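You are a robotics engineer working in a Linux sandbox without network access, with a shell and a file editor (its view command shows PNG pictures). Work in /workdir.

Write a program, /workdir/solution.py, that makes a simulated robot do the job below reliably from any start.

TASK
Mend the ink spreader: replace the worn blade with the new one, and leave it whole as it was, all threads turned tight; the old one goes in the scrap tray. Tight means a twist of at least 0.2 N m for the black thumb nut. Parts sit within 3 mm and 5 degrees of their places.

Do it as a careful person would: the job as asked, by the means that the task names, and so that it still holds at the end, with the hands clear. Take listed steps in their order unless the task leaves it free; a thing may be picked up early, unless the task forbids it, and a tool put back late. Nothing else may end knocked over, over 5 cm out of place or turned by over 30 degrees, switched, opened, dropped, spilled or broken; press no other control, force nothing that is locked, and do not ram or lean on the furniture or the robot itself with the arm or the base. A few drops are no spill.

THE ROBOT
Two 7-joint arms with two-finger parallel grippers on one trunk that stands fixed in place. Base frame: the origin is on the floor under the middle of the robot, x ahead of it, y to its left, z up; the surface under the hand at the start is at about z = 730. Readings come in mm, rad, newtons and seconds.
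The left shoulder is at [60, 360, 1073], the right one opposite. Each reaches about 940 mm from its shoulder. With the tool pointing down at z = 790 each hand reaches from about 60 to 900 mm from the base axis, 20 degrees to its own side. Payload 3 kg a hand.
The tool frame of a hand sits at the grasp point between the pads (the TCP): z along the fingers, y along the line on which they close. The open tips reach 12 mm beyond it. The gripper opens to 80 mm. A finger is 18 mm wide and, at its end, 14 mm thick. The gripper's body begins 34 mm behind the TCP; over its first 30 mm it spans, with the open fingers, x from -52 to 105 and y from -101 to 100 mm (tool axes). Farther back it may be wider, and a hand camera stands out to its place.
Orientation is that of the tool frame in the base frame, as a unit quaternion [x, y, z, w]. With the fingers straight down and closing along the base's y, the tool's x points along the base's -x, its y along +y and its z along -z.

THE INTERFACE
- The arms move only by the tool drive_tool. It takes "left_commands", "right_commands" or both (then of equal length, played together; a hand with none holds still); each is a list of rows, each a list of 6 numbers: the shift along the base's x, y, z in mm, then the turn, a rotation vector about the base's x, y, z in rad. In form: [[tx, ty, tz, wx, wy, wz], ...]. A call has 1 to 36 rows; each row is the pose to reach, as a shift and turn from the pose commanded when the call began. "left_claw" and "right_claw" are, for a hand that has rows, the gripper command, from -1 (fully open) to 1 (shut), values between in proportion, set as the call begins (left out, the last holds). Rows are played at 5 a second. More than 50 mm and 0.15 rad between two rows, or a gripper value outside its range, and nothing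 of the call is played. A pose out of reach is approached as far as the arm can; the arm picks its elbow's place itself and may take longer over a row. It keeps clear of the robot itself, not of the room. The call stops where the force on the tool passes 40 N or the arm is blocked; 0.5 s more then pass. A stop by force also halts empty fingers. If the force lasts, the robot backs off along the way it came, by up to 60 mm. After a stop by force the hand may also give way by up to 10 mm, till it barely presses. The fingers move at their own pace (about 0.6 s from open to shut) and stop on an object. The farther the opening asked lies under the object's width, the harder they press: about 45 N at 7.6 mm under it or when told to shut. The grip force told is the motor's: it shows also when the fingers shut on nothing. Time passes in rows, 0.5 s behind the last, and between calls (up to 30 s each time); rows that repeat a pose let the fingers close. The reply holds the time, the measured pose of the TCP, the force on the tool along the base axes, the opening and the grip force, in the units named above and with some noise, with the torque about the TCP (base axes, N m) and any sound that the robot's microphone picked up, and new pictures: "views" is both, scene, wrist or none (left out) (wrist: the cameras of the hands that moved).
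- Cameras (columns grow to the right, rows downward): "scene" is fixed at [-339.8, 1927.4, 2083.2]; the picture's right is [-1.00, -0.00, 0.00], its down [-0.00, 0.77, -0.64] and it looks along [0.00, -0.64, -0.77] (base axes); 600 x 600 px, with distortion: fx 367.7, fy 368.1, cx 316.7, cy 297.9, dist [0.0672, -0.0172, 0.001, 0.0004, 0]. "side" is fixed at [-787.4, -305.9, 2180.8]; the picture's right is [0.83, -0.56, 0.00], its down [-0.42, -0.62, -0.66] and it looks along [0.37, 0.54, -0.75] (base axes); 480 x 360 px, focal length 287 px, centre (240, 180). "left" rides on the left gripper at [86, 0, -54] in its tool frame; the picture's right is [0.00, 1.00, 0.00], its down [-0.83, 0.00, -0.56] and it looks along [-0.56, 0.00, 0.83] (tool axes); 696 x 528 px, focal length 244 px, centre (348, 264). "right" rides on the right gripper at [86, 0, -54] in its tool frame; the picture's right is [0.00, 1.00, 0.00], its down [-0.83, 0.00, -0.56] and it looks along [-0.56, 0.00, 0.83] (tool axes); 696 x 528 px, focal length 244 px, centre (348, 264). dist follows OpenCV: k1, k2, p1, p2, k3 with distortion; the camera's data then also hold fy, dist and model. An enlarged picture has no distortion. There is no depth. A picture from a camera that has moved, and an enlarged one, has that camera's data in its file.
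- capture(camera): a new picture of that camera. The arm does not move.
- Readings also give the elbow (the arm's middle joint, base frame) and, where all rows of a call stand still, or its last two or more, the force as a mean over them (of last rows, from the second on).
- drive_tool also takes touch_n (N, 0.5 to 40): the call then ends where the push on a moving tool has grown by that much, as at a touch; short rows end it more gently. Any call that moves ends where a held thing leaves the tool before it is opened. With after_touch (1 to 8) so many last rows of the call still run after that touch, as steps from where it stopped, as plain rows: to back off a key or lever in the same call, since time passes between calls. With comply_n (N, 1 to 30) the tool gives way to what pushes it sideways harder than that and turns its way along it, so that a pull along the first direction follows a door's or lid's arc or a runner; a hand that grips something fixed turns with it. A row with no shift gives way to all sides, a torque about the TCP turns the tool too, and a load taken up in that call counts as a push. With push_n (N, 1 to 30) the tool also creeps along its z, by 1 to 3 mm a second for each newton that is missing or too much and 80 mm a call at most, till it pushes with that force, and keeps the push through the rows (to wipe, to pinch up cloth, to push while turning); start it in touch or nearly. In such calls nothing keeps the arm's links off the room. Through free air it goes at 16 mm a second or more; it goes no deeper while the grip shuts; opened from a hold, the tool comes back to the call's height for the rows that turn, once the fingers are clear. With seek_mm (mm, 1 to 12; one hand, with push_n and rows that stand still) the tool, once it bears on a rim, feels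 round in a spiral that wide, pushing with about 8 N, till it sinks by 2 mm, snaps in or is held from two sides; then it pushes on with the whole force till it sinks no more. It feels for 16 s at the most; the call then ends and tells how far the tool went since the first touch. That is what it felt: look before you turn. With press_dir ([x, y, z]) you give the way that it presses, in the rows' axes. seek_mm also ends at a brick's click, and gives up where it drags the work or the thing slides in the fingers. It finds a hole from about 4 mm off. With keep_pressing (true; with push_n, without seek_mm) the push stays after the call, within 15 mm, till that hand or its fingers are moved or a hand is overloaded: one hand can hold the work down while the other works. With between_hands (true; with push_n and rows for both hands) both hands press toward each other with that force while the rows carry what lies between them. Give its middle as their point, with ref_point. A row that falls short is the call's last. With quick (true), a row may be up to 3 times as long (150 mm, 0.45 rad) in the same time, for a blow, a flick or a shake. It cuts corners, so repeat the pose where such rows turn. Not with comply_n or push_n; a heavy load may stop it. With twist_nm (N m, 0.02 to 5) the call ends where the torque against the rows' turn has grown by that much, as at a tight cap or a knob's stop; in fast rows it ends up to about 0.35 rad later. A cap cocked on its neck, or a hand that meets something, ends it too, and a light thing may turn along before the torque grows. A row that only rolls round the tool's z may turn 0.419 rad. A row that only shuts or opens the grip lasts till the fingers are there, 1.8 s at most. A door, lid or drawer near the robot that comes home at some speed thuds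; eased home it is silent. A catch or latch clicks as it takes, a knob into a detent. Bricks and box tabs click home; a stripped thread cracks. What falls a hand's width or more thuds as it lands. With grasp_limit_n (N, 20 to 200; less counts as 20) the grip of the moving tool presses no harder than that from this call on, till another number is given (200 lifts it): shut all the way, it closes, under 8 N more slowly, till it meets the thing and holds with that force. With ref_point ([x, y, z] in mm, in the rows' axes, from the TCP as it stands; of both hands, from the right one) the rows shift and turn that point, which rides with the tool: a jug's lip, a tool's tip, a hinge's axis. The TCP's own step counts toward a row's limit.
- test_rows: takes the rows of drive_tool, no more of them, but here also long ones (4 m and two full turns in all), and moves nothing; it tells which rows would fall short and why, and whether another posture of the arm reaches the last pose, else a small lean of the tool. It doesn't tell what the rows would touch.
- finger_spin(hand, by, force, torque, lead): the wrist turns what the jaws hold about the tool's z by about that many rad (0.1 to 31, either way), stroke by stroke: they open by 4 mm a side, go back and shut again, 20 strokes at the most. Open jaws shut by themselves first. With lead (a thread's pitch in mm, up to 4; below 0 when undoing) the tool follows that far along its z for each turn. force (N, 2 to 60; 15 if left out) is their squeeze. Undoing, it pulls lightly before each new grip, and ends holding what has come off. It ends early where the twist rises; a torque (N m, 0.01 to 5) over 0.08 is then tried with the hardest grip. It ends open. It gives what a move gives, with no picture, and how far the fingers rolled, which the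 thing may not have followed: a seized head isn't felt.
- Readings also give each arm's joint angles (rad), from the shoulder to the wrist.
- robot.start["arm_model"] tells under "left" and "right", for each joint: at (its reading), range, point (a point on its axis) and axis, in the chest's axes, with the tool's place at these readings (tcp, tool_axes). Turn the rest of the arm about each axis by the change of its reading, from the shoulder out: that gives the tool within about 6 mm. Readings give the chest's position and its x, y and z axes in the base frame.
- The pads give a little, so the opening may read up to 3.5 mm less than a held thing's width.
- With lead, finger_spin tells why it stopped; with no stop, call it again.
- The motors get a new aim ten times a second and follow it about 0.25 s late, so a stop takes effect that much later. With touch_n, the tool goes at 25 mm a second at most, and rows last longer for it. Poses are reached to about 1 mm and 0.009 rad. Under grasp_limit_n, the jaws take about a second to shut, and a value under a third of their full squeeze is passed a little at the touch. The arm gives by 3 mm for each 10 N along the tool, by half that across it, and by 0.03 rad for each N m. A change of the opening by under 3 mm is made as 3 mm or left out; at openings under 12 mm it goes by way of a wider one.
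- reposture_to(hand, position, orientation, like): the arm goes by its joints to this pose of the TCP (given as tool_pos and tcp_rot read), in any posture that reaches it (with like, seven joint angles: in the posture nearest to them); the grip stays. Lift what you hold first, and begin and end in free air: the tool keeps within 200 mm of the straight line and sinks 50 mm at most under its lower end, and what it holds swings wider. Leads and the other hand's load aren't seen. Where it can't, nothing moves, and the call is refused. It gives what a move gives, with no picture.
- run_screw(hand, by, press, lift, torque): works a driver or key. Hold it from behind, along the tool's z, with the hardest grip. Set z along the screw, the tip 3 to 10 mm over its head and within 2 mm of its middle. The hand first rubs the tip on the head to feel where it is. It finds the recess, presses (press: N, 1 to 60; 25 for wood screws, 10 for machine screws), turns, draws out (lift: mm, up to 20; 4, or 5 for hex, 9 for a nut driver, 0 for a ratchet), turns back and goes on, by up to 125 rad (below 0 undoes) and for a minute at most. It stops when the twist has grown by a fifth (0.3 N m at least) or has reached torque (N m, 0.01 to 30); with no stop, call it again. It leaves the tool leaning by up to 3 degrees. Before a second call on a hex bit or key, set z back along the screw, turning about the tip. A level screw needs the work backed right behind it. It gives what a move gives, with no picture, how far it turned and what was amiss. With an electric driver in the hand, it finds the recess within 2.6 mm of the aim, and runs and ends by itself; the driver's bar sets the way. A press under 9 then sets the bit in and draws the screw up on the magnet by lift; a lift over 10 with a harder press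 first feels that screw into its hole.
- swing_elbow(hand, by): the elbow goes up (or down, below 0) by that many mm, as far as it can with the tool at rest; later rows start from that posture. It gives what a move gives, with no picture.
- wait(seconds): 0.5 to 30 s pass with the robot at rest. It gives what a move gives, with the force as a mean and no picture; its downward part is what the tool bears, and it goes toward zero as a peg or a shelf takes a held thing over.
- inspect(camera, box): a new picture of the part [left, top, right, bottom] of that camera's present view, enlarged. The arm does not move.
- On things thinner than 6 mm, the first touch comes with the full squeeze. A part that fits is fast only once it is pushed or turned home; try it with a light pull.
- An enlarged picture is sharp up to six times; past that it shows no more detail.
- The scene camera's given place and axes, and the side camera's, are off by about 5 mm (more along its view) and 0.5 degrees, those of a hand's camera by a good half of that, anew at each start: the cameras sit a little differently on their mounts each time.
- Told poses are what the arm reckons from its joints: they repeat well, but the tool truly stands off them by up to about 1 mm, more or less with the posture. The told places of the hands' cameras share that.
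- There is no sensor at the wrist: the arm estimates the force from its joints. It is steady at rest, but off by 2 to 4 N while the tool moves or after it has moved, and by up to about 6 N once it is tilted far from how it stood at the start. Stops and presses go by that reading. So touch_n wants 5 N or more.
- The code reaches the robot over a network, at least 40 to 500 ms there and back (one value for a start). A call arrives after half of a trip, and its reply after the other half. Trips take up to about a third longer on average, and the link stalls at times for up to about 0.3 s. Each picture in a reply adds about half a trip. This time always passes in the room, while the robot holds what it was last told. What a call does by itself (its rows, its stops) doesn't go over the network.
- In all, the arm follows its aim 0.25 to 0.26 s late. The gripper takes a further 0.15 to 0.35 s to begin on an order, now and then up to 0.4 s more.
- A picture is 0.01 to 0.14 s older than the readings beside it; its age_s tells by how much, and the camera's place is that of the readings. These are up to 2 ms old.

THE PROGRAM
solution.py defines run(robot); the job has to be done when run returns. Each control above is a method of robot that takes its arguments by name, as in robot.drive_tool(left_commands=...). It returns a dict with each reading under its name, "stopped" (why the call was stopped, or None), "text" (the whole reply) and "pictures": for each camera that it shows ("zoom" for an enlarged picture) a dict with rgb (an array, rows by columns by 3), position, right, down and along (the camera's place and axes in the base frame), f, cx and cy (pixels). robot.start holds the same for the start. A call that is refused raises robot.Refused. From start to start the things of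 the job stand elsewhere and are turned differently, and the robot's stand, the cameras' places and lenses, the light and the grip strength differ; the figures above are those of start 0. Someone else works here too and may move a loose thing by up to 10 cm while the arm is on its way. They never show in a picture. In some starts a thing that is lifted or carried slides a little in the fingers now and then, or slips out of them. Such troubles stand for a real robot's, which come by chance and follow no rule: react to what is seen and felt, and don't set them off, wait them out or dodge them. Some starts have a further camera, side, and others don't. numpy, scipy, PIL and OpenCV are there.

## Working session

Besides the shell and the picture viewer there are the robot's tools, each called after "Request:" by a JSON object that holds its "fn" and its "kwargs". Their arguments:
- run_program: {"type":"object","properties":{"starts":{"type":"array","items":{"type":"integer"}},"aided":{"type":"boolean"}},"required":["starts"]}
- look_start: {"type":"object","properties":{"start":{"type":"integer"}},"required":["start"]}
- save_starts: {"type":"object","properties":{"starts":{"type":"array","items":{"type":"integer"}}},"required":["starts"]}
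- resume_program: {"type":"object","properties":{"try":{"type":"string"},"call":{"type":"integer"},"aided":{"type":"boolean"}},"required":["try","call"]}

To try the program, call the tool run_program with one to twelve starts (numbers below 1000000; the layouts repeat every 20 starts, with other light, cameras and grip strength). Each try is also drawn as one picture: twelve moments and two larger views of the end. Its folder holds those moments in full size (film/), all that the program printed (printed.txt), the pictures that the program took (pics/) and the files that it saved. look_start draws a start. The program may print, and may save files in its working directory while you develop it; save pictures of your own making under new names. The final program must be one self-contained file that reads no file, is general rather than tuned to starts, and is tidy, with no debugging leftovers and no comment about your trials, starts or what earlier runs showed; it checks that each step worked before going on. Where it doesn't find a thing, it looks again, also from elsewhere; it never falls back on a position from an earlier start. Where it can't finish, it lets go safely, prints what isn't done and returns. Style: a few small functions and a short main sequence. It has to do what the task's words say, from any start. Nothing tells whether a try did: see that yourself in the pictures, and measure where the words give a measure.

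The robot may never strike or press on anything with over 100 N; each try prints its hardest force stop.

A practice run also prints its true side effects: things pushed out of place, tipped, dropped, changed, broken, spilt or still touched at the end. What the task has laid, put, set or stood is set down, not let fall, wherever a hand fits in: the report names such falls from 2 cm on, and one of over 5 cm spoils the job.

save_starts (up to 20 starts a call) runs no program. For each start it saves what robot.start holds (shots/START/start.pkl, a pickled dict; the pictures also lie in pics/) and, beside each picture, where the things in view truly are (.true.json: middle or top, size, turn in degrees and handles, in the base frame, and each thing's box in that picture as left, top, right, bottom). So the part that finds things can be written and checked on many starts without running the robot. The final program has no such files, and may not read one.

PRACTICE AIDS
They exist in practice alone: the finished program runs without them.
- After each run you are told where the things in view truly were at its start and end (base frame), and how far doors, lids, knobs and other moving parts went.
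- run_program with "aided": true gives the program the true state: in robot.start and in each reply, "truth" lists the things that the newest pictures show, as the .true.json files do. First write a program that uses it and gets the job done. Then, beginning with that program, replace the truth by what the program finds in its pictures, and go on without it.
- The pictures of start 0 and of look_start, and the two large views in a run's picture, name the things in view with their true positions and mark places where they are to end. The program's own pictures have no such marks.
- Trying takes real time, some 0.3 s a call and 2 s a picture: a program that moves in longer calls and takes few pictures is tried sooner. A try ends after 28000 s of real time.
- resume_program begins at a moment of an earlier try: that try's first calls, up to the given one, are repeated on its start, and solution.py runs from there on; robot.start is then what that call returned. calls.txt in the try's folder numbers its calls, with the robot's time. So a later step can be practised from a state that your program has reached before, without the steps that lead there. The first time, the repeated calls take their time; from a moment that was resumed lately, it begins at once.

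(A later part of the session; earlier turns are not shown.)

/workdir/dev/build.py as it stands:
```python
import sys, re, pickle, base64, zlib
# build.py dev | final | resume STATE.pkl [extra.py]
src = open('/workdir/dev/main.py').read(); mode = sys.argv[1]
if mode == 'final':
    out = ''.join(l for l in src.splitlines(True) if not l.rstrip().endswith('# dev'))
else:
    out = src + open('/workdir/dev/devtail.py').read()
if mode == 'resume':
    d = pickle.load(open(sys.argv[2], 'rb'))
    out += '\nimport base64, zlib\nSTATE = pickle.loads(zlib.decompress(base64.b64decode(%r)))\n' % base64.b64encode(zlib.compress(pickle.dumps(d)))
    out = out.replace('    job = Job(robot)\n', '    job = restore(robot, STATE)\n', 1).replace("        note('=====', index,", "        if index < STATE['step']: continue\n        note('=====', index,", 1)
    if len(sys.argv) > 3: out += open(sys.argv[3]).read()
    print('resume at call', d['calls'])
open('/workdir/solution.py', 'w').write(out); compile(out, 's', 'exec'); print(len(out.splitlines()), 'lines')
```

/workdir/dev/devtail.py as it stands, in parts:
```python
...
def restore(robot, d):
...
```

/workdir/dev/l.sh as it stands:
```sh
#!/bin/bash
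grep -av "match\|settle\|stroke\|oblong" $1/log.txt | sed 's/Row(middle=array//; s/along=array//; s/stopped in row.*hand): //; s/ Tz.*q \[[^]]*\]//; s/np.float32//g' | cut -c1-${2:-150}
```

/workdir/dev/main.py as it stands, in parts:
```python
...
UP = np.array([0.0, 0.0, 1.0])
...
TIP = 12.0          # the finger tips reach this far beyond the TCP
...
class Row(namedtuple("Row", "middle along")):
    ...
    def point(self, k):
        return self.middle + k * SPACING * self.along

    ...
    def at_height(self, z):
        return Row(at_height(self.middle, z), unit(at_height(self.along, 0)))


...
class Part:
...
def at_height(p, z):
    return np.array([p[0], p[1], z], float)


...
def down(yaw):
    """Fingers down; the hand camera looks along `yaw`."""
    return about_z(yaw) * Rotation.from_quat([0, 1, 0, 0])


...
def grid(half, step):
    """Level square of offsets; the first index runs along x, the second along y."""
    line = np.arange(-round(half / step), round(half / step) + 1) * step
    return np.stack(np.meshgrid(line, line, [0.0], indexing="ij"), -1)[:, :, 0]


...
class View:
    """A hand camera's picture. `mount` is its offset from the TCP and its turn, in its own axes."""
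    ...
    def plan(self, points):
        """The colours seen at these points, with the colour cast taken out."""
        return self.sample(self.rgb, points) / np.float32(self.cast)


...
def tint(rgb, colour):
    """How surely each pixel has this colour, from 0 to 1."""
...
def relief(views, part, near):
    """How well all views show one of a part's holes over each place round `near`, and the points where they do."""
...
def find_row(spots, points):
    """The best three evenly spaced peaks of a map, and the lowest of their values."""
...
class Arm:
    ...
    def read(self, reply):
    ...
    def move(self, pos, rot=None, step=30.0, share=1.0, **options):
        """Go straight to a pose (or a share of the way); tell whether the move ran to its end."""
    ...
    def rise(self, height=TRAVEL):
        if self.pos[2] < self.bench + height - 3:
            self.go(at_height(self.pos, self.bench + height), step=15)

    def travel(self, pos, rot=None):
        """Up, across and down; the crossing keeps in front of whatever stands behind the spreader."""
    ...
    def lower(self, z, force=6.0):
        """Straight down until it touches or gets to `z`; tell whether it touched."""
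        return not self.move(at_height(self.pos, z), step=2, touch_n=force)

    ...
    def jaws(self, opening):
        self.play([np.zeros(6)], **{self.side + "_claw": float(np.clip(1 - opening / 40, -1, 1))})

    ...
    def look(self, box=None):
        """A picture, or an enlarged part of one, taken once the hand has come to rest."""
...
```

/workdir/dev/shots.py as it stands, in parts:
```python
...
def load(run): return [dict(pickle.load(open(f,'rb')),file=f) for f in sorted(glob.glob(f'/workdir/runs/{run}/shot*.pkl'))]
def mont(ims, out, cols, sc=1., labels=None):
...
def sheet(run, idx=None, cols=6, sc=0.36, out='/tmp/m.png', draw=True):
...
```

```bash
cd /workdir; cat dev/shots.py; for s in 12 14; do echo "#### $s"; cat runs/042_start$s/printed.txt | tail -20; bash dev/l.sh runs/042_start$s 170 | awk '/===== 7/,0' | head -60; done
```

```text
import pickle, glob, cv2, numpy as np, sys; sys.path.insert(0, "/workdir/dev")
def load(run): return [dict(pickle.load(open(f,'rb')),file=f) for f in sorted(glob.glob(f'/workdir/runs/{run}/shot*.pkl'))]
def mont(ims, out, cols, sc=1., labels=None):
    o=[]
    for i,a in enumerate(ims):
        a=cv2.resize(np.ascontiguousarray(a),None,fx=sc,fy=sc,interpolation=cv2.INTER_AREA if sc<1 else cv2.INTER_CUBIC) if sc!=1 else np.array(a)
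        if a.ndim==2: a=np.dstack([a]*3)
        if labels: cv2.putText(a,str(labels[i]),(3,12),0,0.42,(255,255,0),1)
        o.append(a)
    H=max(a.shape[0] for a in o)+2; W=max(a.shape[1] for a in o)+2
    o=[np.pad(a,((0,H-a.shape[0]),(0,W-a.shape[1]),(0,0))) for a in o]
    while len(o)%cols: o.append(np.zeros_like(o[0]))
    cv2.imwrite(out,np.vstack([np.hstack(o[i:i+cols]) for i in range(0,len(o),cols)])[...,::-1])
def sheet(run, idx=None, cols=6, sc=0.36, out='/tmp/m.png', draw=True):
    import os; cwd=os.getcwd(); os.chdir('/tmp'); import main as M; os.chdir(cwd)
    S={int(s['file'][-7:-4]):s for s in load(run)}; ims=[]; lab=[]
    for i in (idx or sorted(S)):
        s=S[i]; im=np.ascontiguousarray(s['rgb']).copy()
        if 'guess' in s and draw:
            v=M.View(s,s['tool'],s['mount'])
            for u in v.project(getattr(M,s['tag'])(s['guess']+s.get('shift',0),v.eye)[:,0]): cv2.circle(im,tuple(int(round(x)) for x in u),2,(255,0,255),-1)
        ims.append(cv2.resize(im,(int(696*sc),int(528*sc)),interpolation=cv2.INTER_AREA)); lab.append('%d %s %s'%(i,s['tag'][:4],'%.2f'%s['score'] if 'score' in s else ''))
    mont(ims,out,cols,1,lab)
#### 12
retry: scrap_worn_blade the worn blade slipped out of the hand
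retry: scrap_worn_blade the worn blade slipped out of the hand
retry: scrap_worn_blade something is in the way of the worn blade
retry: scrap_worn_blade the worn blade does not lie as it should
retry: scrap_worn_blade something is in the way of the worn blade
retry: scrap_worn_blade the worn blade is not where it should be
retry: scrap_worn_blade something is in the way of the worn blade
retry: scrap_worn_blade something is in the way of the worn blade
Stopped while putting the worn blade in the scrap tray: something is in the way of the worn blade. Not done: putting the worn blade in the scrap tray; fitting the new blade; fitting the clamp bar; screwing nut 1 on; screwing nut 3 on; screwing nut 2 on
===== 7 putting the worn blade in the scrap tray calls 246
   found  
  at grip l t 487.3 [568.3  40.4 769.8] yaw -90.1 w 64.0 0.1 F [-0.1  0.1  0.2]  
  gripped l t 489.0 [568.3  40.4 769.8] yaw -90.1 w 49.4 47.1 F [ 0.  -0.2  0.3]  
  lifted l t 491.4 [568.1  40.6 799.5] yaw -90.1 w 49.4 47.8 F [ 0.9 -0.1 -2. ]  
DROP 64 worn blade 0 hand [-13.  -0.  88.] [([-12.0, -1.0, 35.0], -90.0, 10)]
   STOP l t 496.6 [567.8  40.8 817.8] yaw -90.1 w 0.0 36.7 F [ 0.7 -0.8 -1.5] the held thing left the tool 
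TROUBLE the worn blade slipped out of the hand
   strip 67 worn blade ([546.48,  34.59, 767.  ]), ([-0.18,  0.88,  0.44])) 0.22 [(0.7578336), (0.7151632)]
   caught ([546.48,  34.59, 767.  ]), ([-0.18,  0.88,  0.44])) 0.22
   found fitted 
   found  
  at grip l t 529.0 [567.2  40.1 769.1] yaw -89.8 w 64.0 0.0 F [ 0.7 -0.5  0.4]  
  gripped l t 530.7 [567.5  40.5 768.5] yaw -90.1 w 50.0 47.3 F [ 1.1  0.1 -0.1]  
  lifted l t 533.1 [567.8  41.  799.3] yaw -90.1 w 50.0 47.1 F [ 0.5  0.5 -1.8]  
DROP 68 worn blade 0 hand [-23.  53.  88.] [([-48.0, 31.0, 16.0], -90.0, 29)]
   STOP l t 539.9 [557.5  94.3 818.2] yaw -60.7 w 0.0 27.5 F [ 1.   0.1 -0.6] the held thing left the tool 
TROUBLE the worn blade slipped out of the hand
   strip 71 worn blade ([543.07,  71.78, 753.  ]), ([0., 1., 0.])) 1.1 [(0.6), (0.64444447)]
  rake l t 574.3 [530.   73.2 760.7] yaw -0.0 w 0.0 36.2 F [0.  0.7 0.3] TOUCH 
  raked l t 591.7 [469.2  72.9 817.5] yaw -0.0 w 0.0 36.4 F [ 0.7 -0.7 -0.5]  
   strip 73 worn blade ([537.57,  71.28, 748.  ]), ([-0.01,  1.  ,  0.02])) 1.15 [(0.26666668), (0.31111112)]
   found  perched
   found  
   ends [205.97  18.13] [746.46 749.54]
   strip 76 worn blade ([539.07,  72.18, 746.  ]), ([ 0.01,  1.  , -0.02])) 0.92 [(0.20577902), (0.16084328)]
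  rake l t 637.0 [530.4  73.2 760.9] yaw 0.1 w 0.0 36.3 F [0.7 0.  0.8] TOUCH 
  raked l t 654.4 [470.1  72.5 817.9] yaw 0.1 w 0.0 36.0 F [ 1.6 -0.4  0.2]  
   strip 78 worn blade ([536.07,  71.18, 750.  ]), ([-0.01,  1.  ,  0.02])) 0.93 [(0.044444446), (0.13345152)]
   found  perched
   measure worn blade [ 1.14  0.06 -2.11] [ 0.76  0.01 -1.12] 0.04
  at grip l t 686.1 [525.4  95.  766.1] yaw -90.2 w 64.0 0.0 F [-0.3 -0.3  0.8] TOUCH 
TROUBLE something is in the way of the worn blade
   found  
   ends [205.55  17.69] [748.44 751.56]
   strip 85 worn blade ([538.07,  72.57, 747.  ]), ([ 0.02,  1.  , -0.03])) 0.92 [(0.25367934), (0.30213517)]
  rake l t 725.4 [529.9  73.7 760.9] yaw -0.2 w 0.0 24.0 F [-1.3 -0.4  0.9] TOUCH 
  raked l t 742.7 [470.4  72.  817.7] yaw 0.2 w 0.0 23.5 F [ 0.1  0.  -1. ]  
   strip 87 worn blade ([539.07,  71.57, 745.  ]), ([0., 1., 0.])) 0.96 [(0.1363195), (0.24444444)]
   found  
   measure worn blade [-2.04 -2.93  0.43] [ 1.31 -0.01 -0.06] 2.97
TROUBLE the worn blade does not lie as it should
   found  
   ends [205.87  18.54] [745. 745.]
   strip 94 worn blade ([537.07,  72.07, 747.  ]), ([ 0.02,  1.  , -0.03])) 0.95 [(0.108206555), (0.2834841)]
  rake l t 801.7 [530.   73.  760.8] yaw -0.1 w 0.0 35.7 F [-1.  -0.2  1.7] TOUCH 
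  raked l t 819.0 [469.5  73.1 818.1] yaw -0.3 w 0.0 36.5 F [ 0.6 -0.3 -0.8]  
   strip 96 worn blade ([535.07,  72.07, 749.  ]), ([ 0.02,  1.  , -0.03])) 1.01 [(0.288026), (0.25894004)]
   found  perched
   measure worn blade [ 0.47 -0.62 -0.93] [-0.91  0.04  2.04] 0.04
  at grip l t 849.7 [522.4  59.6 766. ] yaw -90.0 w 64.0 0.1 F [ 0.3  0.3 -0.1] TOUCH 
TROUBLE something is in the way of the worn blade
   found  
   ends [203.21  17.08] [752.1 745.9]
   strip 103 worn blade ([536.07,  72.28, 747.  ]), ([ 0.02,  1.  , -0.03])) 0.89 [(0.107534684), (0.17482245)]
  rake l t 890.6 [529.6  72.4 760.6] yaw -0.2 w 0.0 36.8 F [ 0.6 -0.5  0.6] TOUCH 
  raked l t 908.1 [470.2  72.4 818. ] yaw -0.2 w 0.0 36.3 F [ 0.7 -0.8  0. ]  
   strip 105 worn blade ([537.07,  71.28, 745.  ]), ([0., 1., 0.])) 0.96 [(0.0073564714), (0.0)]
   found  
TROUBLE the worn blade is not where it should be
#### 14
retry: scrap_worn_blade the worn blade slipped out of the hand
retry: scrap_worn_blade something is in the way of the worn blade
retry: scrap_worn_blade something is in the way of the worn blade
retry: scrap_worn_blade something is in the way of the worn blade
retry: scrap_worn_blade something is in the way of the worn blade
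retry: scrap_worn_blade something is in the way of the worn blade
retry: scrap_worn_blade something is in the way of the worn blade
retry: scrap_worn_blade something is in the way of the worn blade
Stopped while putting the worn blade in the scrap tray: something is in the way of the worn blade. Not done: putting the worn blade in the scrap tray; fitting the new blade; fitting the clamp bar; screwing nut 1 on; screwing nut 3 on; screwing nut 2 on
===== 7 putting the worn blade in the scrap tray calls 266
   found  
  at grip l t 495.8 [718.3  91.1 769. ] yaw -90.0 w 63.9 0.1 F [0.5 1.5 0.5]  
  gripped l t 497.4 [718.3  91.2 769. ] yaw -90.0 w 49.6 37.0 F [0.2 1.5 1.2]  
  lifted l t 499.8 [718.1  90.1 798.6] yaw -90.0 w 49.6 36.8 F [ 0.3  0.3 -1.2]  
DROP 64 worn blade 0 hand [-13.  71.  88.] [([-50.0, 42.0, 16.0], -90.0, 28)]
   STOP l t 506.5 [717.6 161.2 817.7] yaw -61.6 w 0.0 25.4 F [-0.2  1.1  1.1] the held thing left the tool 
TROUBLE the worn blade slipped out of the hand
   strip 67 worn blade ([691.73, 132.02, 751.8 ]), ([-0.02, -1.  ,  0.02])) 1.03 [(0.23729825), (0.31112546)]
  rake l t 540.3 [680.7 188.1 751. ] yaw -0.1 w 0.0 28.6 F [0.3 1.6 0.9] TOUCH 
  raked l t 557.4 [620.2 187.8 817.3] yaw -0.1 w 0.0 29.1 F [-0.2  1.1  0. ]  
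   strip 69 worn blade ([788.23, 111.52, 751.8 ]), ([ 0.21, -0.94, -0.27])) 0.09 [(0.0), (0.021858381)]
   caught ([788.23, 111.52, 751.8 ]), ([ 0.21, -0.94, -0.27])) 0.09
   strip 71 worn blade ([672.36, 130.29, 738.8 ]), ([-0.07,  1.  ,  0.06])) 0.83 [(0.0), (0.0)]
  rake l t 596.7 [680.6  57.6 751.2] yaw -0.0 w 0.0 27.4 F [0.  1.  1.6] TOUCH 
  raked l t 613.6 [619.9  57.5 817.7] yaw 0.0 w 0.0 27.4 F [-0.1  1.8  0.2]  
   strip 73 worn blade ([665.36, 129.29, 738.8 ]), ([-0.02,  1.  ,  0.06])) 0.94 [(0.0), (0.0077048936)]
   found  
   found  
   ends [244.23  46.64] [732.56 745.04]
   strip 76 worn blade ([667.87, 130.98, 734.8 ]), ([ 0.02, -1.  ,  0.  ])) 0.36 [(0.0), (0.007687211)]
   caught ([667.87, 130.98, 734.8 ]), ([ 0.02, -1.  ,  0.  ])) 0.36
   strip 78 worn blade ([665.36, 129.79, 738.8 ]), ([-0.04,  1.  ,  0.03])) 0.76 [(0.2700681), (0.2627807)]
  rake l t 670.2 [680.2 123.8 751. ] yaw 0.0 w 0.0 18.3 F [1.2 0.9 1.2] TOUCH 
  SHORT of [650.6 123.8 817.8] False [0.325, 0.627, 0.061, 1.878, -0.061, 0.642, 0.424]
   l t 675.0 [648.  123.2 814.2] yaw 0.0 w 0.0 18.7 F [0.3 1.4 0.7]  
  raked l t 688.1 [620.2 122.9 817.8] yaw 0.0 w 0.0 18.4 F [ 0.6  1.  -0.2]  
   strip 80 worn blade ([660.36, 130.79, 736.8 ]), ([-0.02,  1.  ,  0.  ])) 0.75 [(0.27192333), (0.26666668)]
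   found  
   measure worn blade [-1.25 -0.73  0.01] [-0.37 -0.01 -0.01] 0.07
  at grip l t 717.1 [645.5 153.3 752.1] yaw -88.4 w 63.9 0.1 F [0.  2.  1.2] TOUCH 
TROUBLE something is in the way of the worn blade
   found  
   ends [242.11  44.15] [736.8 736.8]
   strip 87 worn blade ([661.37, 129.99, 735.8 ]), ([ 0.05, -1.  , -0.02])) 0.26 [(0.0), (0.0)]
   caught ([661.37, 129.99, 735.8 ]), ([ 0.05, -1.  , -0.02])) 0.26
   strip 89 worn blade ([660.36, 131.29, 736.8 ]), ([-0.01,  1.  , -0.03])) 0.71 [(0.27918363), (0.2580259)]
  rake l t 766.3 [680.1 122.9 751. ] yaw -0.0 w 0.0 28.6 F [-0.8  0.5  1. ] TOUCH 
  SHORT of [651.1 123.3 817.8] False [0.291, 0.627, 0.094, 1.883, -0.094, 0.635, 0.443]
   l t 771.0 [647.9 123.2 813.6] yaw 0.0 w 0.0 28.7 F [0.3 1.4 0.6]  
  raked l t 784.1 [619.7 123.  817.5] yaw 0.0 w 0.0 29.2 F [-0.2  2.2  0. ]  
   strip 91 worn blade ([650.36, 130.79, 736.8 ]), ([-0.04,  1.  , -0.03])) 0.69 [(0.27109957), (0.26666668)]
   found  
   measure worn blade [-1.12 -1.06  0.02] [-1.59 -0.08 -0.02] 0.08
  at grip l t 813.3 [635.8 152.8 752.3] yaw -86.6 w 63.9 0.0 F [-1.1  0.2  1.9] TOUCH 
TROUBLE something is in the way of the worn blade
   found  
   ends [240.81  42.53] [739.85 733.75]
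   strip 98 worn blade ([651.37, 129.79, 735.8 ]), ([ 0.08, -1.  , -0.02])) 0.23 [(0.0), (0.0)]
   caught ([651.37, 129.79, 735.8 ]), ([ 0.08, -1.  , -0.02])) 0.23
   strip 100 worn blade ([647.86, 129.29, 740.8 ]), ([-0.06,  1.  ,  0.  ])) 0.8 [(0.1528864), (0.19907434)]
   found  
   measure worn blade [1.24 0.32 0.02] [-0.04 -0.   -0.02] 0.09
  at grip l t 863.5 [635.4 141.  752.2] yaw -86.2 w 63.9 0.0 F [-0.1  0.7  1.8] TOUCH 
TROUBLE something is in the way of the worn blade
   found  
   ends [242.52  43.59] [740.8 740.8]
   strip 107 worn blade ([648.89, 130.97, 739.8 ]), ([ 0.06, -1.  ,  0.02])) 0.25 [(0.031544138), (0.060332134)]
   caught ([648.89, 130.97, 739.8 ]), ([ 0.06, -1.  ,  0.02])) 0.25
   strip 109 worn blade ([647.86, 129.29, 740.8 ]), ([-0.06,  1.  ,  0.  ])) 0.76 [(0.2821878), (0.26105824)]
```

```bash
cd /workdir/dev; python3 -c "
from shots import sheet
sheet('042_start5',[70,72,74,75,110,111],3,0.8)"
```

```text
(no output)
```

View /tmp/m.png

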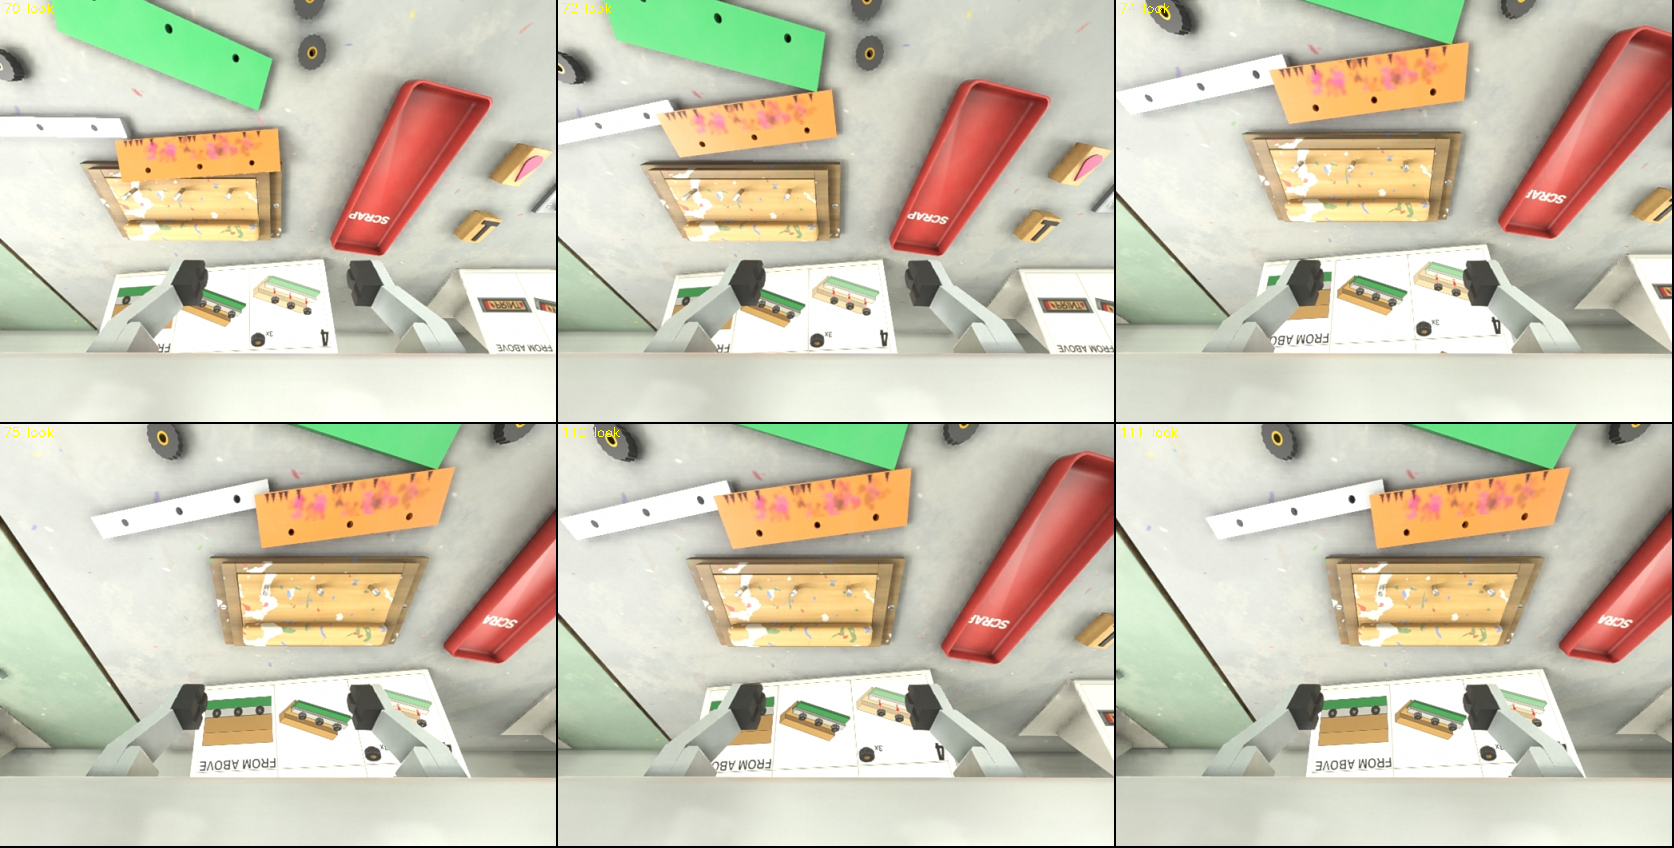

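```bash
cd /workdir/dev; cat > t12.py <<'E'
import os,sys; sys.path.insert(0,'/workdir/dev'); from shots import *
os.chdir('/tmp'); import main as M
S={int(s['file'][-7:-4]):s for s in load('042_start5')}
part=M.Part("worn blade", 200, 50, 9, seat=24, marks=(-1, 0, 1), offset=13, colour="orange")
ims=[]
for a,b in ((72,73),(74,75),(110,111)):
    vs=[M.View(S[i],S[i]['tool'],S[i]['mount']) for i in (a,b)]
    near=np.array([715,150,739.8]); pts=near+M.grid(200,1)
    for v in vs: ims.append(np.uint8(np.clip(v.plan(pts),0,255)))
    sp,p=M.relief(vs,part,near); ims.append(np.uint8(np.clip(sp*255,0,255))); print(M.find_row(sp,p), [v.cast for v in vs], [v.tcp for v in vs])
    ims.append(np.uint8(255*M.tint(vs[1].plan(pts),'orange')))
mont(ims,'/tmp/m.png',4)
E
python3 t12.py
```

```text
(Row(middle=array([722. , 101. , 752.8]), along=array([ 0.94, -0.3 ,  0.14])), 0.02263028733432293) [array([1.01, 1.02, 0.96], dtype=float32), array([1.01, 1.02, 0.96], dtype=float32)] [array([692.1, 219.9, 930.1]), array([691.8, 119.8, 929.9])]
(Row(middle=array([664.5, 119.5, 736.8]), along=array([ 0.11, -0.99, -0.01])), 0.3908497393131256) [array([1.01, 1.02, 0.96], dtype=float32), array([1.01, 1.02, 0.96], dtype=float32)] [array([730.3, 141.5, 929.3]), array([731.4,  40.9, 930.1])]
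(Row(middle=array([663.5, 121. , 742.8]), along=array([ 0.1 , -0.99,  0.08])), 0.7228721380233765) [array([1.01, 1.02, 0.96], dtype=float32), array([1.01, 1.02, 0.96], dtype=float32)] [array([731.1, 140.9, 929.3]), array([730.3,  41.5, 929.9])]
```

View /tmp/m.png

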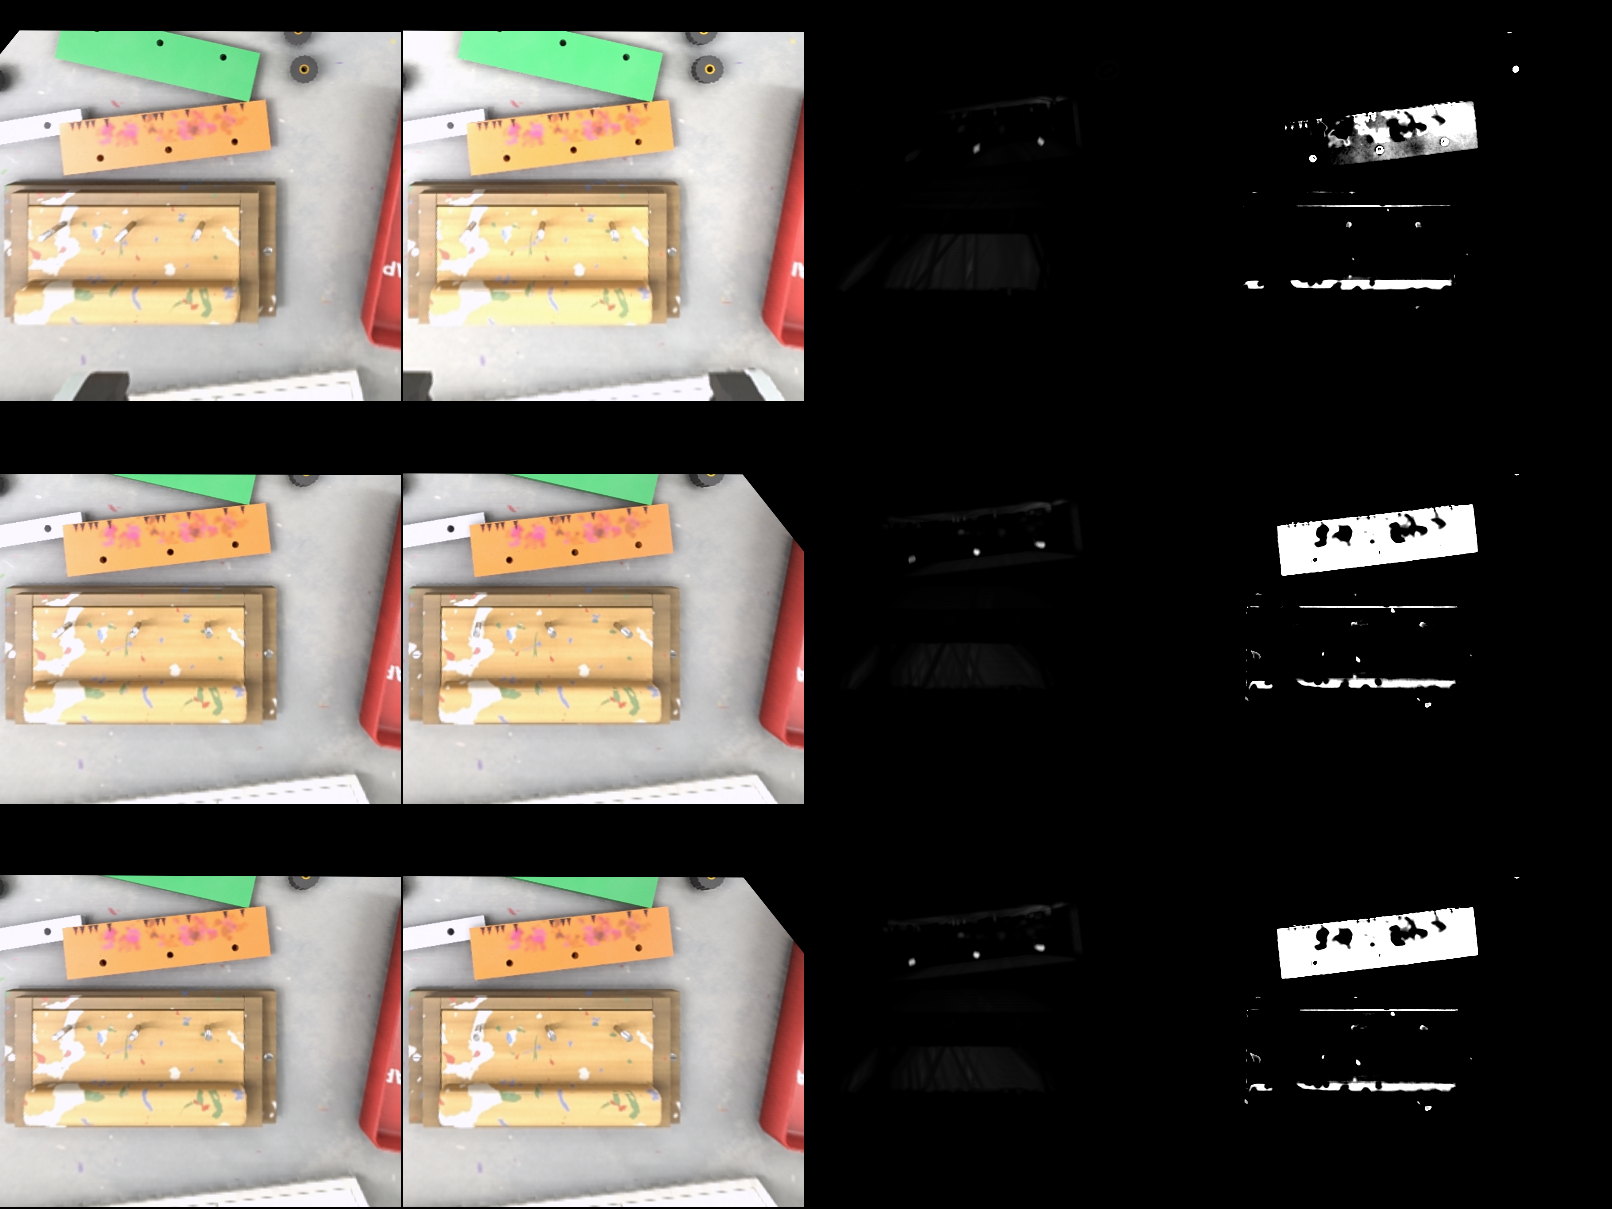

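```bash
cd /workdir/dev; python3 -c "
from shots import *
ims=[]
for run,idx in (('042_start10',(70,75,84)),('042_start12',(70,75,84)),('042_start14',(66,75,86))):
    S={int(s['file'][-7:-4]):s for s in load(run)}
    ims+=[S[i]['rgb'][:400] for i in idx]
mont(ims,'/tmp/m.png',3,0.75)"
```

```text
(no output)
```

View /tmp/m.png

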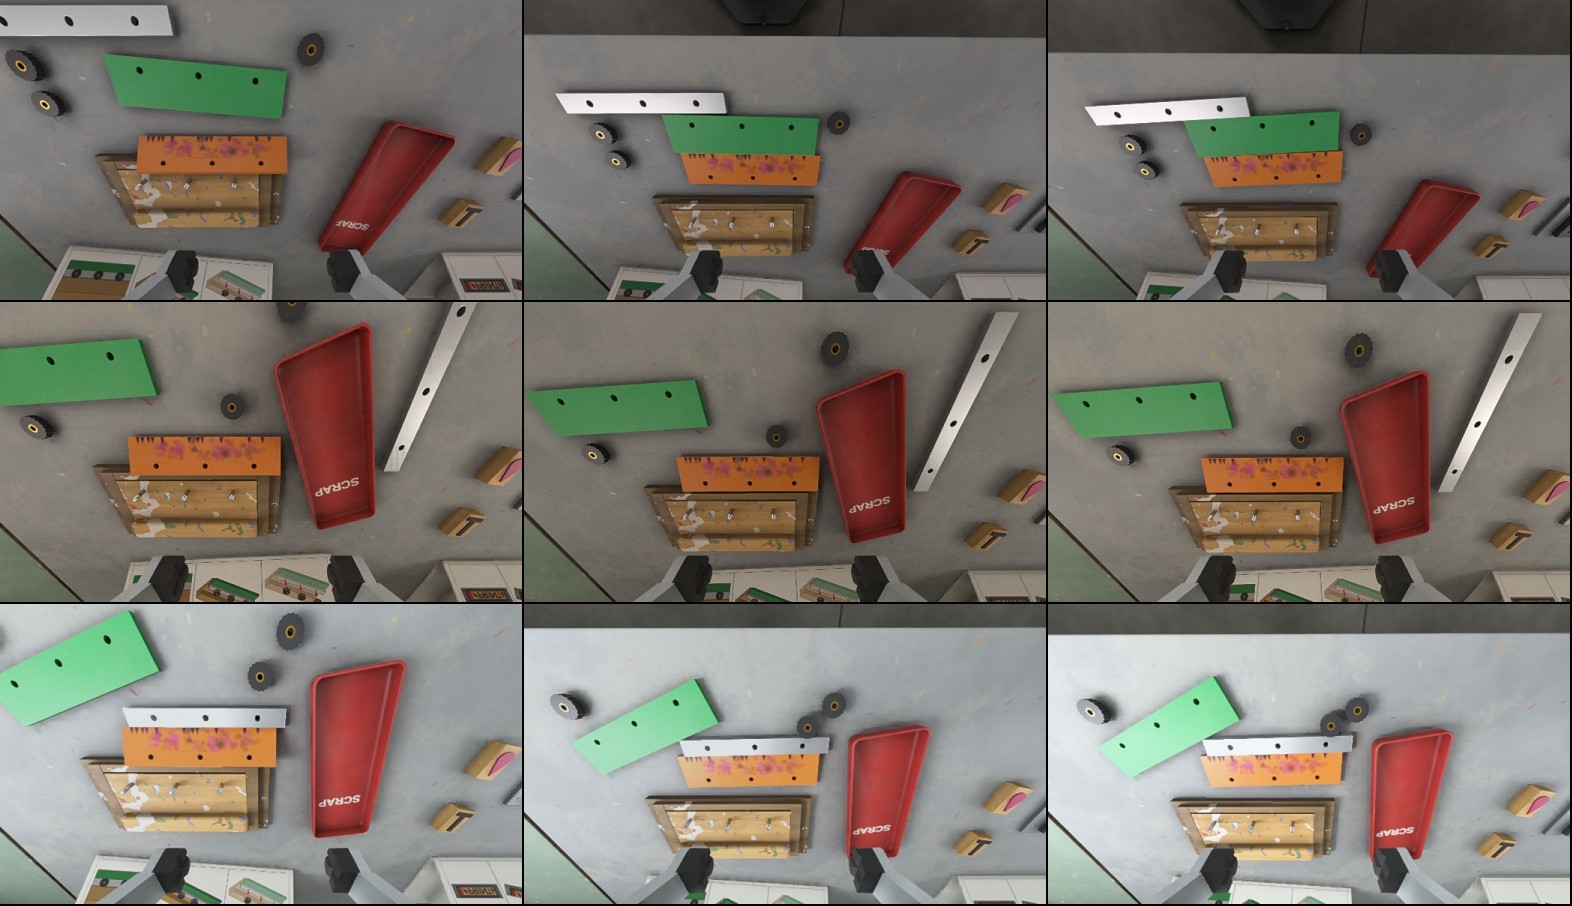

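```bash
cd /workdir; cat dev/x_92.py; cat dev/devtail.py; cat dev/ed.py; awk 'NR>=246 && NR<=335' runs/042_start12/calls.txt | cut -c1-130
```

```text
def _run(robot):
    job = restore(robot, STATE); r = robot.wait(seconds=0.5)
    for a in job.arms: a.read(r)
    arm = min(job.arms, key=lambda a: a.pos[2])
    job.worn.loose = Row(job.studs.middle + 50 * UP, job.studs.along); arm.jaws(58)
    print(attempt(robot, job, job.scrap_worn_blade))


class Counted:
    def __init__(s, robot, calls=0): s._r, s.calls, s.start, s.Refused = robot, calls, robot.start, robot.Refused
    def __getattr__(s, name):
        f = getattr(s._r, name)
        def call(*a, **k):
            s.calls += 1
            return f(*a, **k)
        return call
def _plain(x):
    if isinstance(x, Row): return ('Row', x.middle, x.along)
    if isinstance(x, Rotation): return ('Rot', x.as_quat())
    return x
def _rich(x):
    if isinstance(x, tuple) and x and isinstance(x[0], str) and x[0] == 'Row': return Row(x[1], x[2])
    if isinstance(x, tuple) and x and isinstance(x[0], str) and x[0] == 'Rot': return Rotation.from_quat(x[1])
    return x
def _parts(job): return [*job.nuts, job.bar, job.worn, job.new, job.tray, job.cradle]
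def dump(job, i, robot):
    P = _parts(job)
    d = dict(calls=robot.calls, step=i, shots=len(SHOTS), studs=_plain(job.studs), room=job.bare, centre=None if job.spots is None else job.spots.mean((0, 1)),
             parts=[{k: _plain(v) for k, v in vars(p).items()} for p in P],
             arms=[{k: (P.index(v) if k == 'load' and v else _plain(v)) for k, v in vars(a).items() if k not in ('robot', 'first_view')} for a in job.arms],
             first=[dict(f=a.first_view.focal, cx=a.first_view.centre[0] + .5, cy=a.first_view.centre[1] + .5, right=a.first_view.told_axes[0], down=a.first_view.told_axes[1], along=a.first_view.told_axes[2], tcp=a.first_view.tcp) for a in job.arms])
    pickle.dump(d, open('state%02d.pkl' % i, 'wb'))
def restore(robot, d):
    real = robot.start
    fake = dict(real, pictures={s: dict(f, rgb=np.zeros((528, 696, 3)), position=f['tcp']) for s, f in zip(('left', 'right'), d['first'])})
    for a in d['arms']: fake.update({k: v for k, v in a['reply'].items() if k.startswith(a['side']) or k in ('t', 'text', 'stopped')})
    robot.start = fake; job = Job(robot); P = _parts(job)
    for p, q in zip(P, d['parts']): p.loose = _rich(q['loose']); p.undone = q.get('undone', 0)
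    for a, q, f in zip(job.arms, d['arms'], d['first']):
        vars(a).update({k: (P[v] if k == 'load' and v is not None else _rich(v)) for k, v in q.items()}); a.first_view.tcp = f['tcp']
    job.studs = _rich(d['studs']); job.bare = d['room'] > 0; job.spots = d['centre'] + grid(400, 2)
    robot.calls = d['calls']; SHOTS.extend([''] * d['shots'])
    return job
_run = run
def run(robot):
    import traceback
    try: _run(Counted(robot))
    except Exception: note(traceback.format_exc()); raise
class Ed:
    def __init__(s, f='/workdir/dev/main.py'): s.f=f; s.s=open(f).read()
    def rep(s,a,b):
        assert s.s.count(a)==1,(a,s.s.count(a)); s.s=s.s.replace(a,b)
    def between(s,a,b,new):
        assert s.s.count(a)==1,(a,s.s.count(a)); i=s.s.index(a); j=s.s.index(b,i); s.s=s.s[:i]+new+s.s[j:]
    def save(s): compile(s.s,'m','exec'); open(s.f,'w').write(s.s)
246 471.2 s drive_tool
247 472.8 s drive_tool
248 474.8 s drive_tool
249 475.9 s wait
250 476.0 s capture
251 477.5 s drive_tool
252 480.9 s drive_tool
253 482.1 s drive_tool
254 483.1 s drive_tool
255 487.3 s drive_tool
256 489.0 s drive_tool
257 491.4 s drive_tool
258 492.2 s drive_tool
259 493.2 s drive_tool
260 495.0 s drive_tool
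261 496.6 s drive_tool
262 496.7 s capture
263 497.8 s wait
264 497.9 s capture
265 499.3 s drive_tool
266 500.5 s drive_tool
267 503.9 s drive_tool
268 505.0 s wait
269 505.1 s capture
270 506.7 s drive_tool
271 507.8 s wait
272 507.9 s capture
273 512.2 s drive_tool
274 514.8 s drive_tool
275 515.9 s wait
276 515.9 s capture
277 517.2 s drive_tool
278 520.6 s drive_tool
279 521.8 s drive_tool
280 522.8 s drive_tool
281 523.8 s drive_tool
282 524.8 s drive_tool
283 529.0 s drive_tool
284 530.7 s drive_tool
285 533.1 s drive_tool
286 534.2 s drive_tool
287 535.2 s drive_tool
288 536.8 s drive_tool
289 538.5 s drive_tool
290 539.9 s drive_tool
291 540.0 s capture
292 541.2 s wait
293 541.2 s capture
294 542.7 s drive_tool
295 544.0 s drive_tool
296 546.6 s drive_tool
297 547.7 s wait
298 547.7 s capture
299 549.4 s drive_tool
300 550.5 s wait
301 550.6 s capture
302 556.4 s drive_tool
303 558.1 s drive_tool
304 563.9 s drive_tool
305 566.5 s drive_tool
306 568.1 s drive_tool
307 569.1 s drive_tool
308 570.5 s drive_tool
309 574.3 s drive_tool
310 577.3 s drive_tool
311 579.1 s drive_tool
312 580.3 s drive_tool
313 586.9 s drive_tool
314 590.1 s drive_tool
315 591.7 s drive_tool
316 593.3 s drive_tool
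317 595.0 s drive_tool
318 596.1 s wait
319 596.2 s capture
320 597.9 s drive_tool
321 599.0 s wait
322 599.0 s capture
323 603.5 s drive_tool
324 605.7 s drive_tool
325 606.8 s wait
326 606.9 s capture
327 608.0 s drive_tool
328 609.8 s drive_tool
329 610.8 s wait
330 610.9 s capture
331 612.6 s drive_tool
332 613.6 s wait
333 613.7 s capture
334 618.7 s drive_tool
335 620.7 s drive_tool
```

```bash
cd /workdir; cat > dev/x_12.py <<'E'

def _run(robot):
    job = restore(robot, STATE); r = robot.wait(seconds=0.5)
    for a in job.arms: a.read(r)
    arm = job.arms[0]
    def truth(tag):
        c = robot.capture(camera='scene')
        print(tag, np.round(arm.pos - job.studs.middle, 1), [(t['name'], np.round(np.array(t['centre']) - job.studs.middle, 1).tolist(), t['yaw'], t['tilt']) for t in c.get('truth', []) if 'worn' in t['name'] or 'tray' in t['name']], arm.stopped, arm.reply['left_contact_force'])
    truth('start')
    away = arm.studs.left
    arm.jaws(0)
    for d, push in ((62, 4), (62, 10), (51, 12)):
        slot = arm.studs.point(-0.5) + TIP * UP + d * away
        arm.travel(slot + 45 * UP, down(0))
        arm.lower(slot[2] + 4); truth('down')
        arm.move(arm.pos + 20 * away, step=3, push_n=push); truth('dragged %s %s' % (d, push))
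        arm.rise()
    arm.look()
E
python3 dev/build.py resume runs/042_start12/state07.pkl dev/x_12.py
```

```text
resume at call 246
1119 lines
```

Request:
{"fn": "resume_program", "kwargs": {"try": "042_start12", "call": 315, "aided": true}}

```text
start 12: the program ran to its end; ended at 629 s after 28 calls; force stops 0; side effects: blade worn was dropped, not set down; picture: runs/043_start12/film.png
truly, at the start (base frame, mm): new blade middle [442.0, -76.0, 734.0], turned 93.0 degrees; long clamp bar middle [581.0, 40.0, 768.0], turned -90.0 degrees; black thumb nut middle [581.0, 105.0, 780.0], turned -90.0 degrees; black thumb nut middle [581.0, 40.0, 780.0], turned -90.0 degrees; black thumb nut middle [581.0, -25.0, 780.0], turned -90.0 degrees; worn blade middle [568.0, 40.0, 758.0], turned -90.0 degrees; blade scrap top [531.0, 244.0, 734.0], turned -70.0 degrees; scrap tray middle [531.0, 244.0, 742.0], turned -70.0 degrees; squeegee handle middle [615.0, 40.0, 760.0], turned -90.0 degrees; drop block middle [550.0, 490.0, 742.0], turned -100.0 degrees; letter t block middle [655.0, 495.0, 742.0], turned 80.0 degrees; red lock middle [445.0, 540.0, 740.0], turned -75.0 degrees; squeegee leaflet middle [853.0, 85.0, 863.0], turned -86.0 degrees
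truly, at the end (base frame, mm): new blade middle [442.0, -76.0, 734.0], turned 93.0 degrees; long clamp bar middle [457.0, 335.0, 735.0], turned 0.0 degrees; black thumb nut middle [385.0, 174.0, 737.0], turned -3.0 degrees; black thumb nut middle [473.0, 112.0, 737.0], turned -4.0 degrees; black thumb nut middle [496.0, -136.0, 737.0], turned -95.0 degrees; worn blade middle [519.0, 70.0, 734.0], turned -91.0 degrees; blade scrap top [531.0, 244.0, 734.0], turned -70.0 degrees; squeegee handle middle [615.0, 40.0, 760.0], turned -90.0 degrees; scrap tray middle [531.0, 244.0, 742.0], turned -70.0 degrees; red thumb nut middle [480.0, -535.0, 737.0], turned -90.0 degrees; red thumb nut middle [545.0, -535.0, 737.0], turned -90.0 degrees; squeegee leaflet middle [853.0, 85.0, 863.0], turned -86.0 degrees; corner guide middle [495.0, -610.0, 738.0], turned 4.0 degrees; corner guide middle [577.0, -610.0, 738.0], turned -85.0 degrees; short clamp bar middle [680.0, -535.0, 735.0], turned 1.0 degrees; corner guide middle [659.0, -610.0, 738.0], turned -176.0 degrees
start [-111.2   31.8   87.7] [('worn blade', [-54.3, 31.1, 11.2], -90.0, 15), ('scrap tray', [-49.3, 203.1, 12.2], -70.0, 0)] None [0.7, -0.7, -0.5]
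down [-61.2 -32.9  28.3] [('worn blade', [-54.3, 31.1, 11.2], -90.0, 15), ('scrap tray', [-49.3, 203.1, 12.2], -70.0, 0)] stopped in row 17 (left hand): the force on the tool changed by as much as was asked; the commanded pose now lies on the row's line, as far along as the tool got [1.3, -0.2, 1.7]
dragged 62 4 [-81.6 -33.4  23. ] [('worn blade', [-54.3, 31.1, 11.2], -90.0, 15), ('scrap tray', [-49.3, 203.1, 12.2], -70.0, 0)] None [1.9, 0.4, 3.7]
down [-61.1 -33.5  28.2] [('worn blade', [-54.3, 31.1, 11.2], -90.0, 15), ('scrap tray', [-49.3, 203.1, 12.2], -70.0, 0)] stopped in row 18 (left hand): the force on the tool changed by as much as was asked; the commanded pose now lies on the row's line, as far along as the tool got [1.3, -0.5, 0.7]
dragged 62 10 [-79.7 -33.   23.1] [('worn blade', [-54.3, 31.1, 11.2], -90.0, 15), ('scrap tray', [-49.3, 203.1, 12.2], -70.0, 0)] None [2.7, 1.7, 9.5]
down [-50.6 -33.8  30.8] [('worn blade', [-54.3, 31.1, 11.2], -90.0, 15), ('scrap tray', [-49.3, 203.1, 12.2], -70.0, 0)] stopped in row 17 (left hand): the force on the tool changed by as much as was asked; the commanded pose now lies on the row's line, as far along as the tool got [0.2, -0.3, -0.1]
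dragged 51 12 [-68.  -34.4  21.4] [('worn blade', [-61.3, 29.1, 4.2], -91.0, 0), ('scrap tray', [-49.3, 203.1, 12.2], -70.0, 0)] None [3.3, -0.7, 11.4]
```

```bash
cd /workdir; grep -n " 771.5 s\| 773\.\| 774\.\| 775\.\| 776\." runs/042_start10/calls.txt; cat > dev/x_12.py <<'E'

def _run(robot):
    job = restore(robot, STATE); r = robot.wait(seconds=0.5)
    for a in job.arms: a.read(r)
    arm = job.arms[0]
    def truth(tag):
        c = robot.capture(camera='scene')
        T = {t['name']: np.array(t['centre']) for t in c['truth']}
        print(tag, np.round(arm.pos - job.studs.middle, 1), [(t['name'], np.round(np.array(t['centre']) - job.studs.middle, 1).tolist(), t['yaw'], t['tilt']) for t in c.get('truth', []) if t['name'] in ('worn blade', 'new blade', 'long clamp bar')], (arm.stopped or '')[:20], arm.reply['left_contact_force'])
        return T
    T = truth('start')
    arm.rise(); arm.jaws(0)
    for name, way, push in (('new blade', -1, 6), ('new blade', -1, 12), ('new blade', -1, 20), ('worn blade', 1, 12), ('worn blade', -1, 20)):
        p = at_height(T[name], arm.bench + 9 + TIP)
        arm.travel(p + 20 * UP, down(0))
        arm.lower(p[2] - 4)
        arm.move(arm.pos + [way * 15, 0, 0], step=3, push_n=push); T = truth('dragged %s %s' % (name, push))
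        arm.rise()
E
python3 dev/build.py resume runs/042_start10/state07.pkl dev/x_12.py
```

```text
378:378 771.5 s drive_tool
381:381 774.2 s drive_tool
382:382 776.1 s drive_tool
resume at call 250
1119 lines
```

Request:
{"fn": "resume_program", "kwargs": {"try": "042_start10", "call": 378, "aided": true}}

```text
start 10: the program crashed; ended at 773 s after 2 calls; force stops 0; side effects: blade new is still touched; picture: runs/044_start10/film.png
truly, at the start (base frame, mm): new blade middle [467.0, 20.0, 734.0], turned 86.0 degrees; long clamp bar middle [581.0, -10.0, 768.0], turned -90.0 degrees; black thumb nut middle [581.0, 55.0, 780.0], turned -90.0 degrees; black thumb nut middle [581.0, -10.0, 780.0], turned -90.0 degrees; black thumb nut middle [581.0, -75.0, 780.0], turned -90.0 degrees; worn blade middle [568.0, -10.0, 758.0], turned -90.0 degrees; blade scrap top [629.0, 277.0, 734.0], turned -102.0 degrees; squeegee handle middle [615.0, -10.0, 760.0], turned -90.0 degrees; squeegee leaflet middle [868.0, -101.0, 863.0], turned -98.0 degrees; scrap tray middle [629.0, 277.0, 742.0], turned -102.0 degrees; drop block middle [550.0, 440.0, 742.0], turned -100.0 degrees; red lock middle [445.0, 490.0, 740.0], turned -75.0 degrees; letter t block middle [655.0, 445.0, 742.0], turned 80.0 degrees
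truly, at the end (base frame, mm): new blade middle [434.0, 15.0, 734.0], turned 93.0 degrees; long clamp bar middle [404.0, -100.0, 735.0], turned -87.0 degrees; black thumb nut middle [431.0, 145.0, 737.0], turned -3.0 degrees; black thumb nut middle [484.0, -166.0, 737.0], turned -94.0 degrees; black thumb nut middle [446.0, -167.0, 737.0], turned -94.0 degrees; worn blade middle [484.0, 24.0, 734.0], turned -87.0 degrees; blade scrap top [629.0, 277.0, 734.0], turned -102.0 degrees; squeegee handle middle [615.0, -10.0, 760.0], turned -90.0 degrees; scrap tray middle [629.0, 277.0, 742.0], turned -102.0 degrees; red thumb nut middle [480.0, -585.0, 737.0], turned -90.0 degrees; red thumb nut middle [545.0, -585.0, 737.0], turned -90.0 degrees; corner guide middle [495.0, -660.0, 738.0], turned 4.0 degrees; drop block middle [550.0, 440.0, 742.0], turned -100.0 degrees; corner guide middle [577.0, -660.0, 738.0], turned -85.0 degrees; squeegee leaflet middle [868.0, -101.0, 863.0], turned -98.0 degrees; letter t block middle [655.0, 445.0, 742.0], turned 80.0 degrees
Traceback (most recent call last):
  File "solution.py", line 1097, in run
    try: _run(Counted(robot))
         ~~~~^^^^^^^^^^^^^^^^
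  File "solution.py", line 1112, in _run
    T = truth('start')
  File "solution.py", line 1109, in truth
    T = {t['name']: np.array(t['centre']) for t in c['truth']}
                             ~^^^^^^^^^^
KeyError: 'centre'
```

```bash
cd /workdir; sed -i "s/for t in c\['truth'\]}/for t in c['truth'] if 'centre' in t}/" dev/x_12.py; python3 dev/build.py resume runs/042_start10/state07.pkl dev/x_12.py
```

```text
resume at call 250
1119 lines
```

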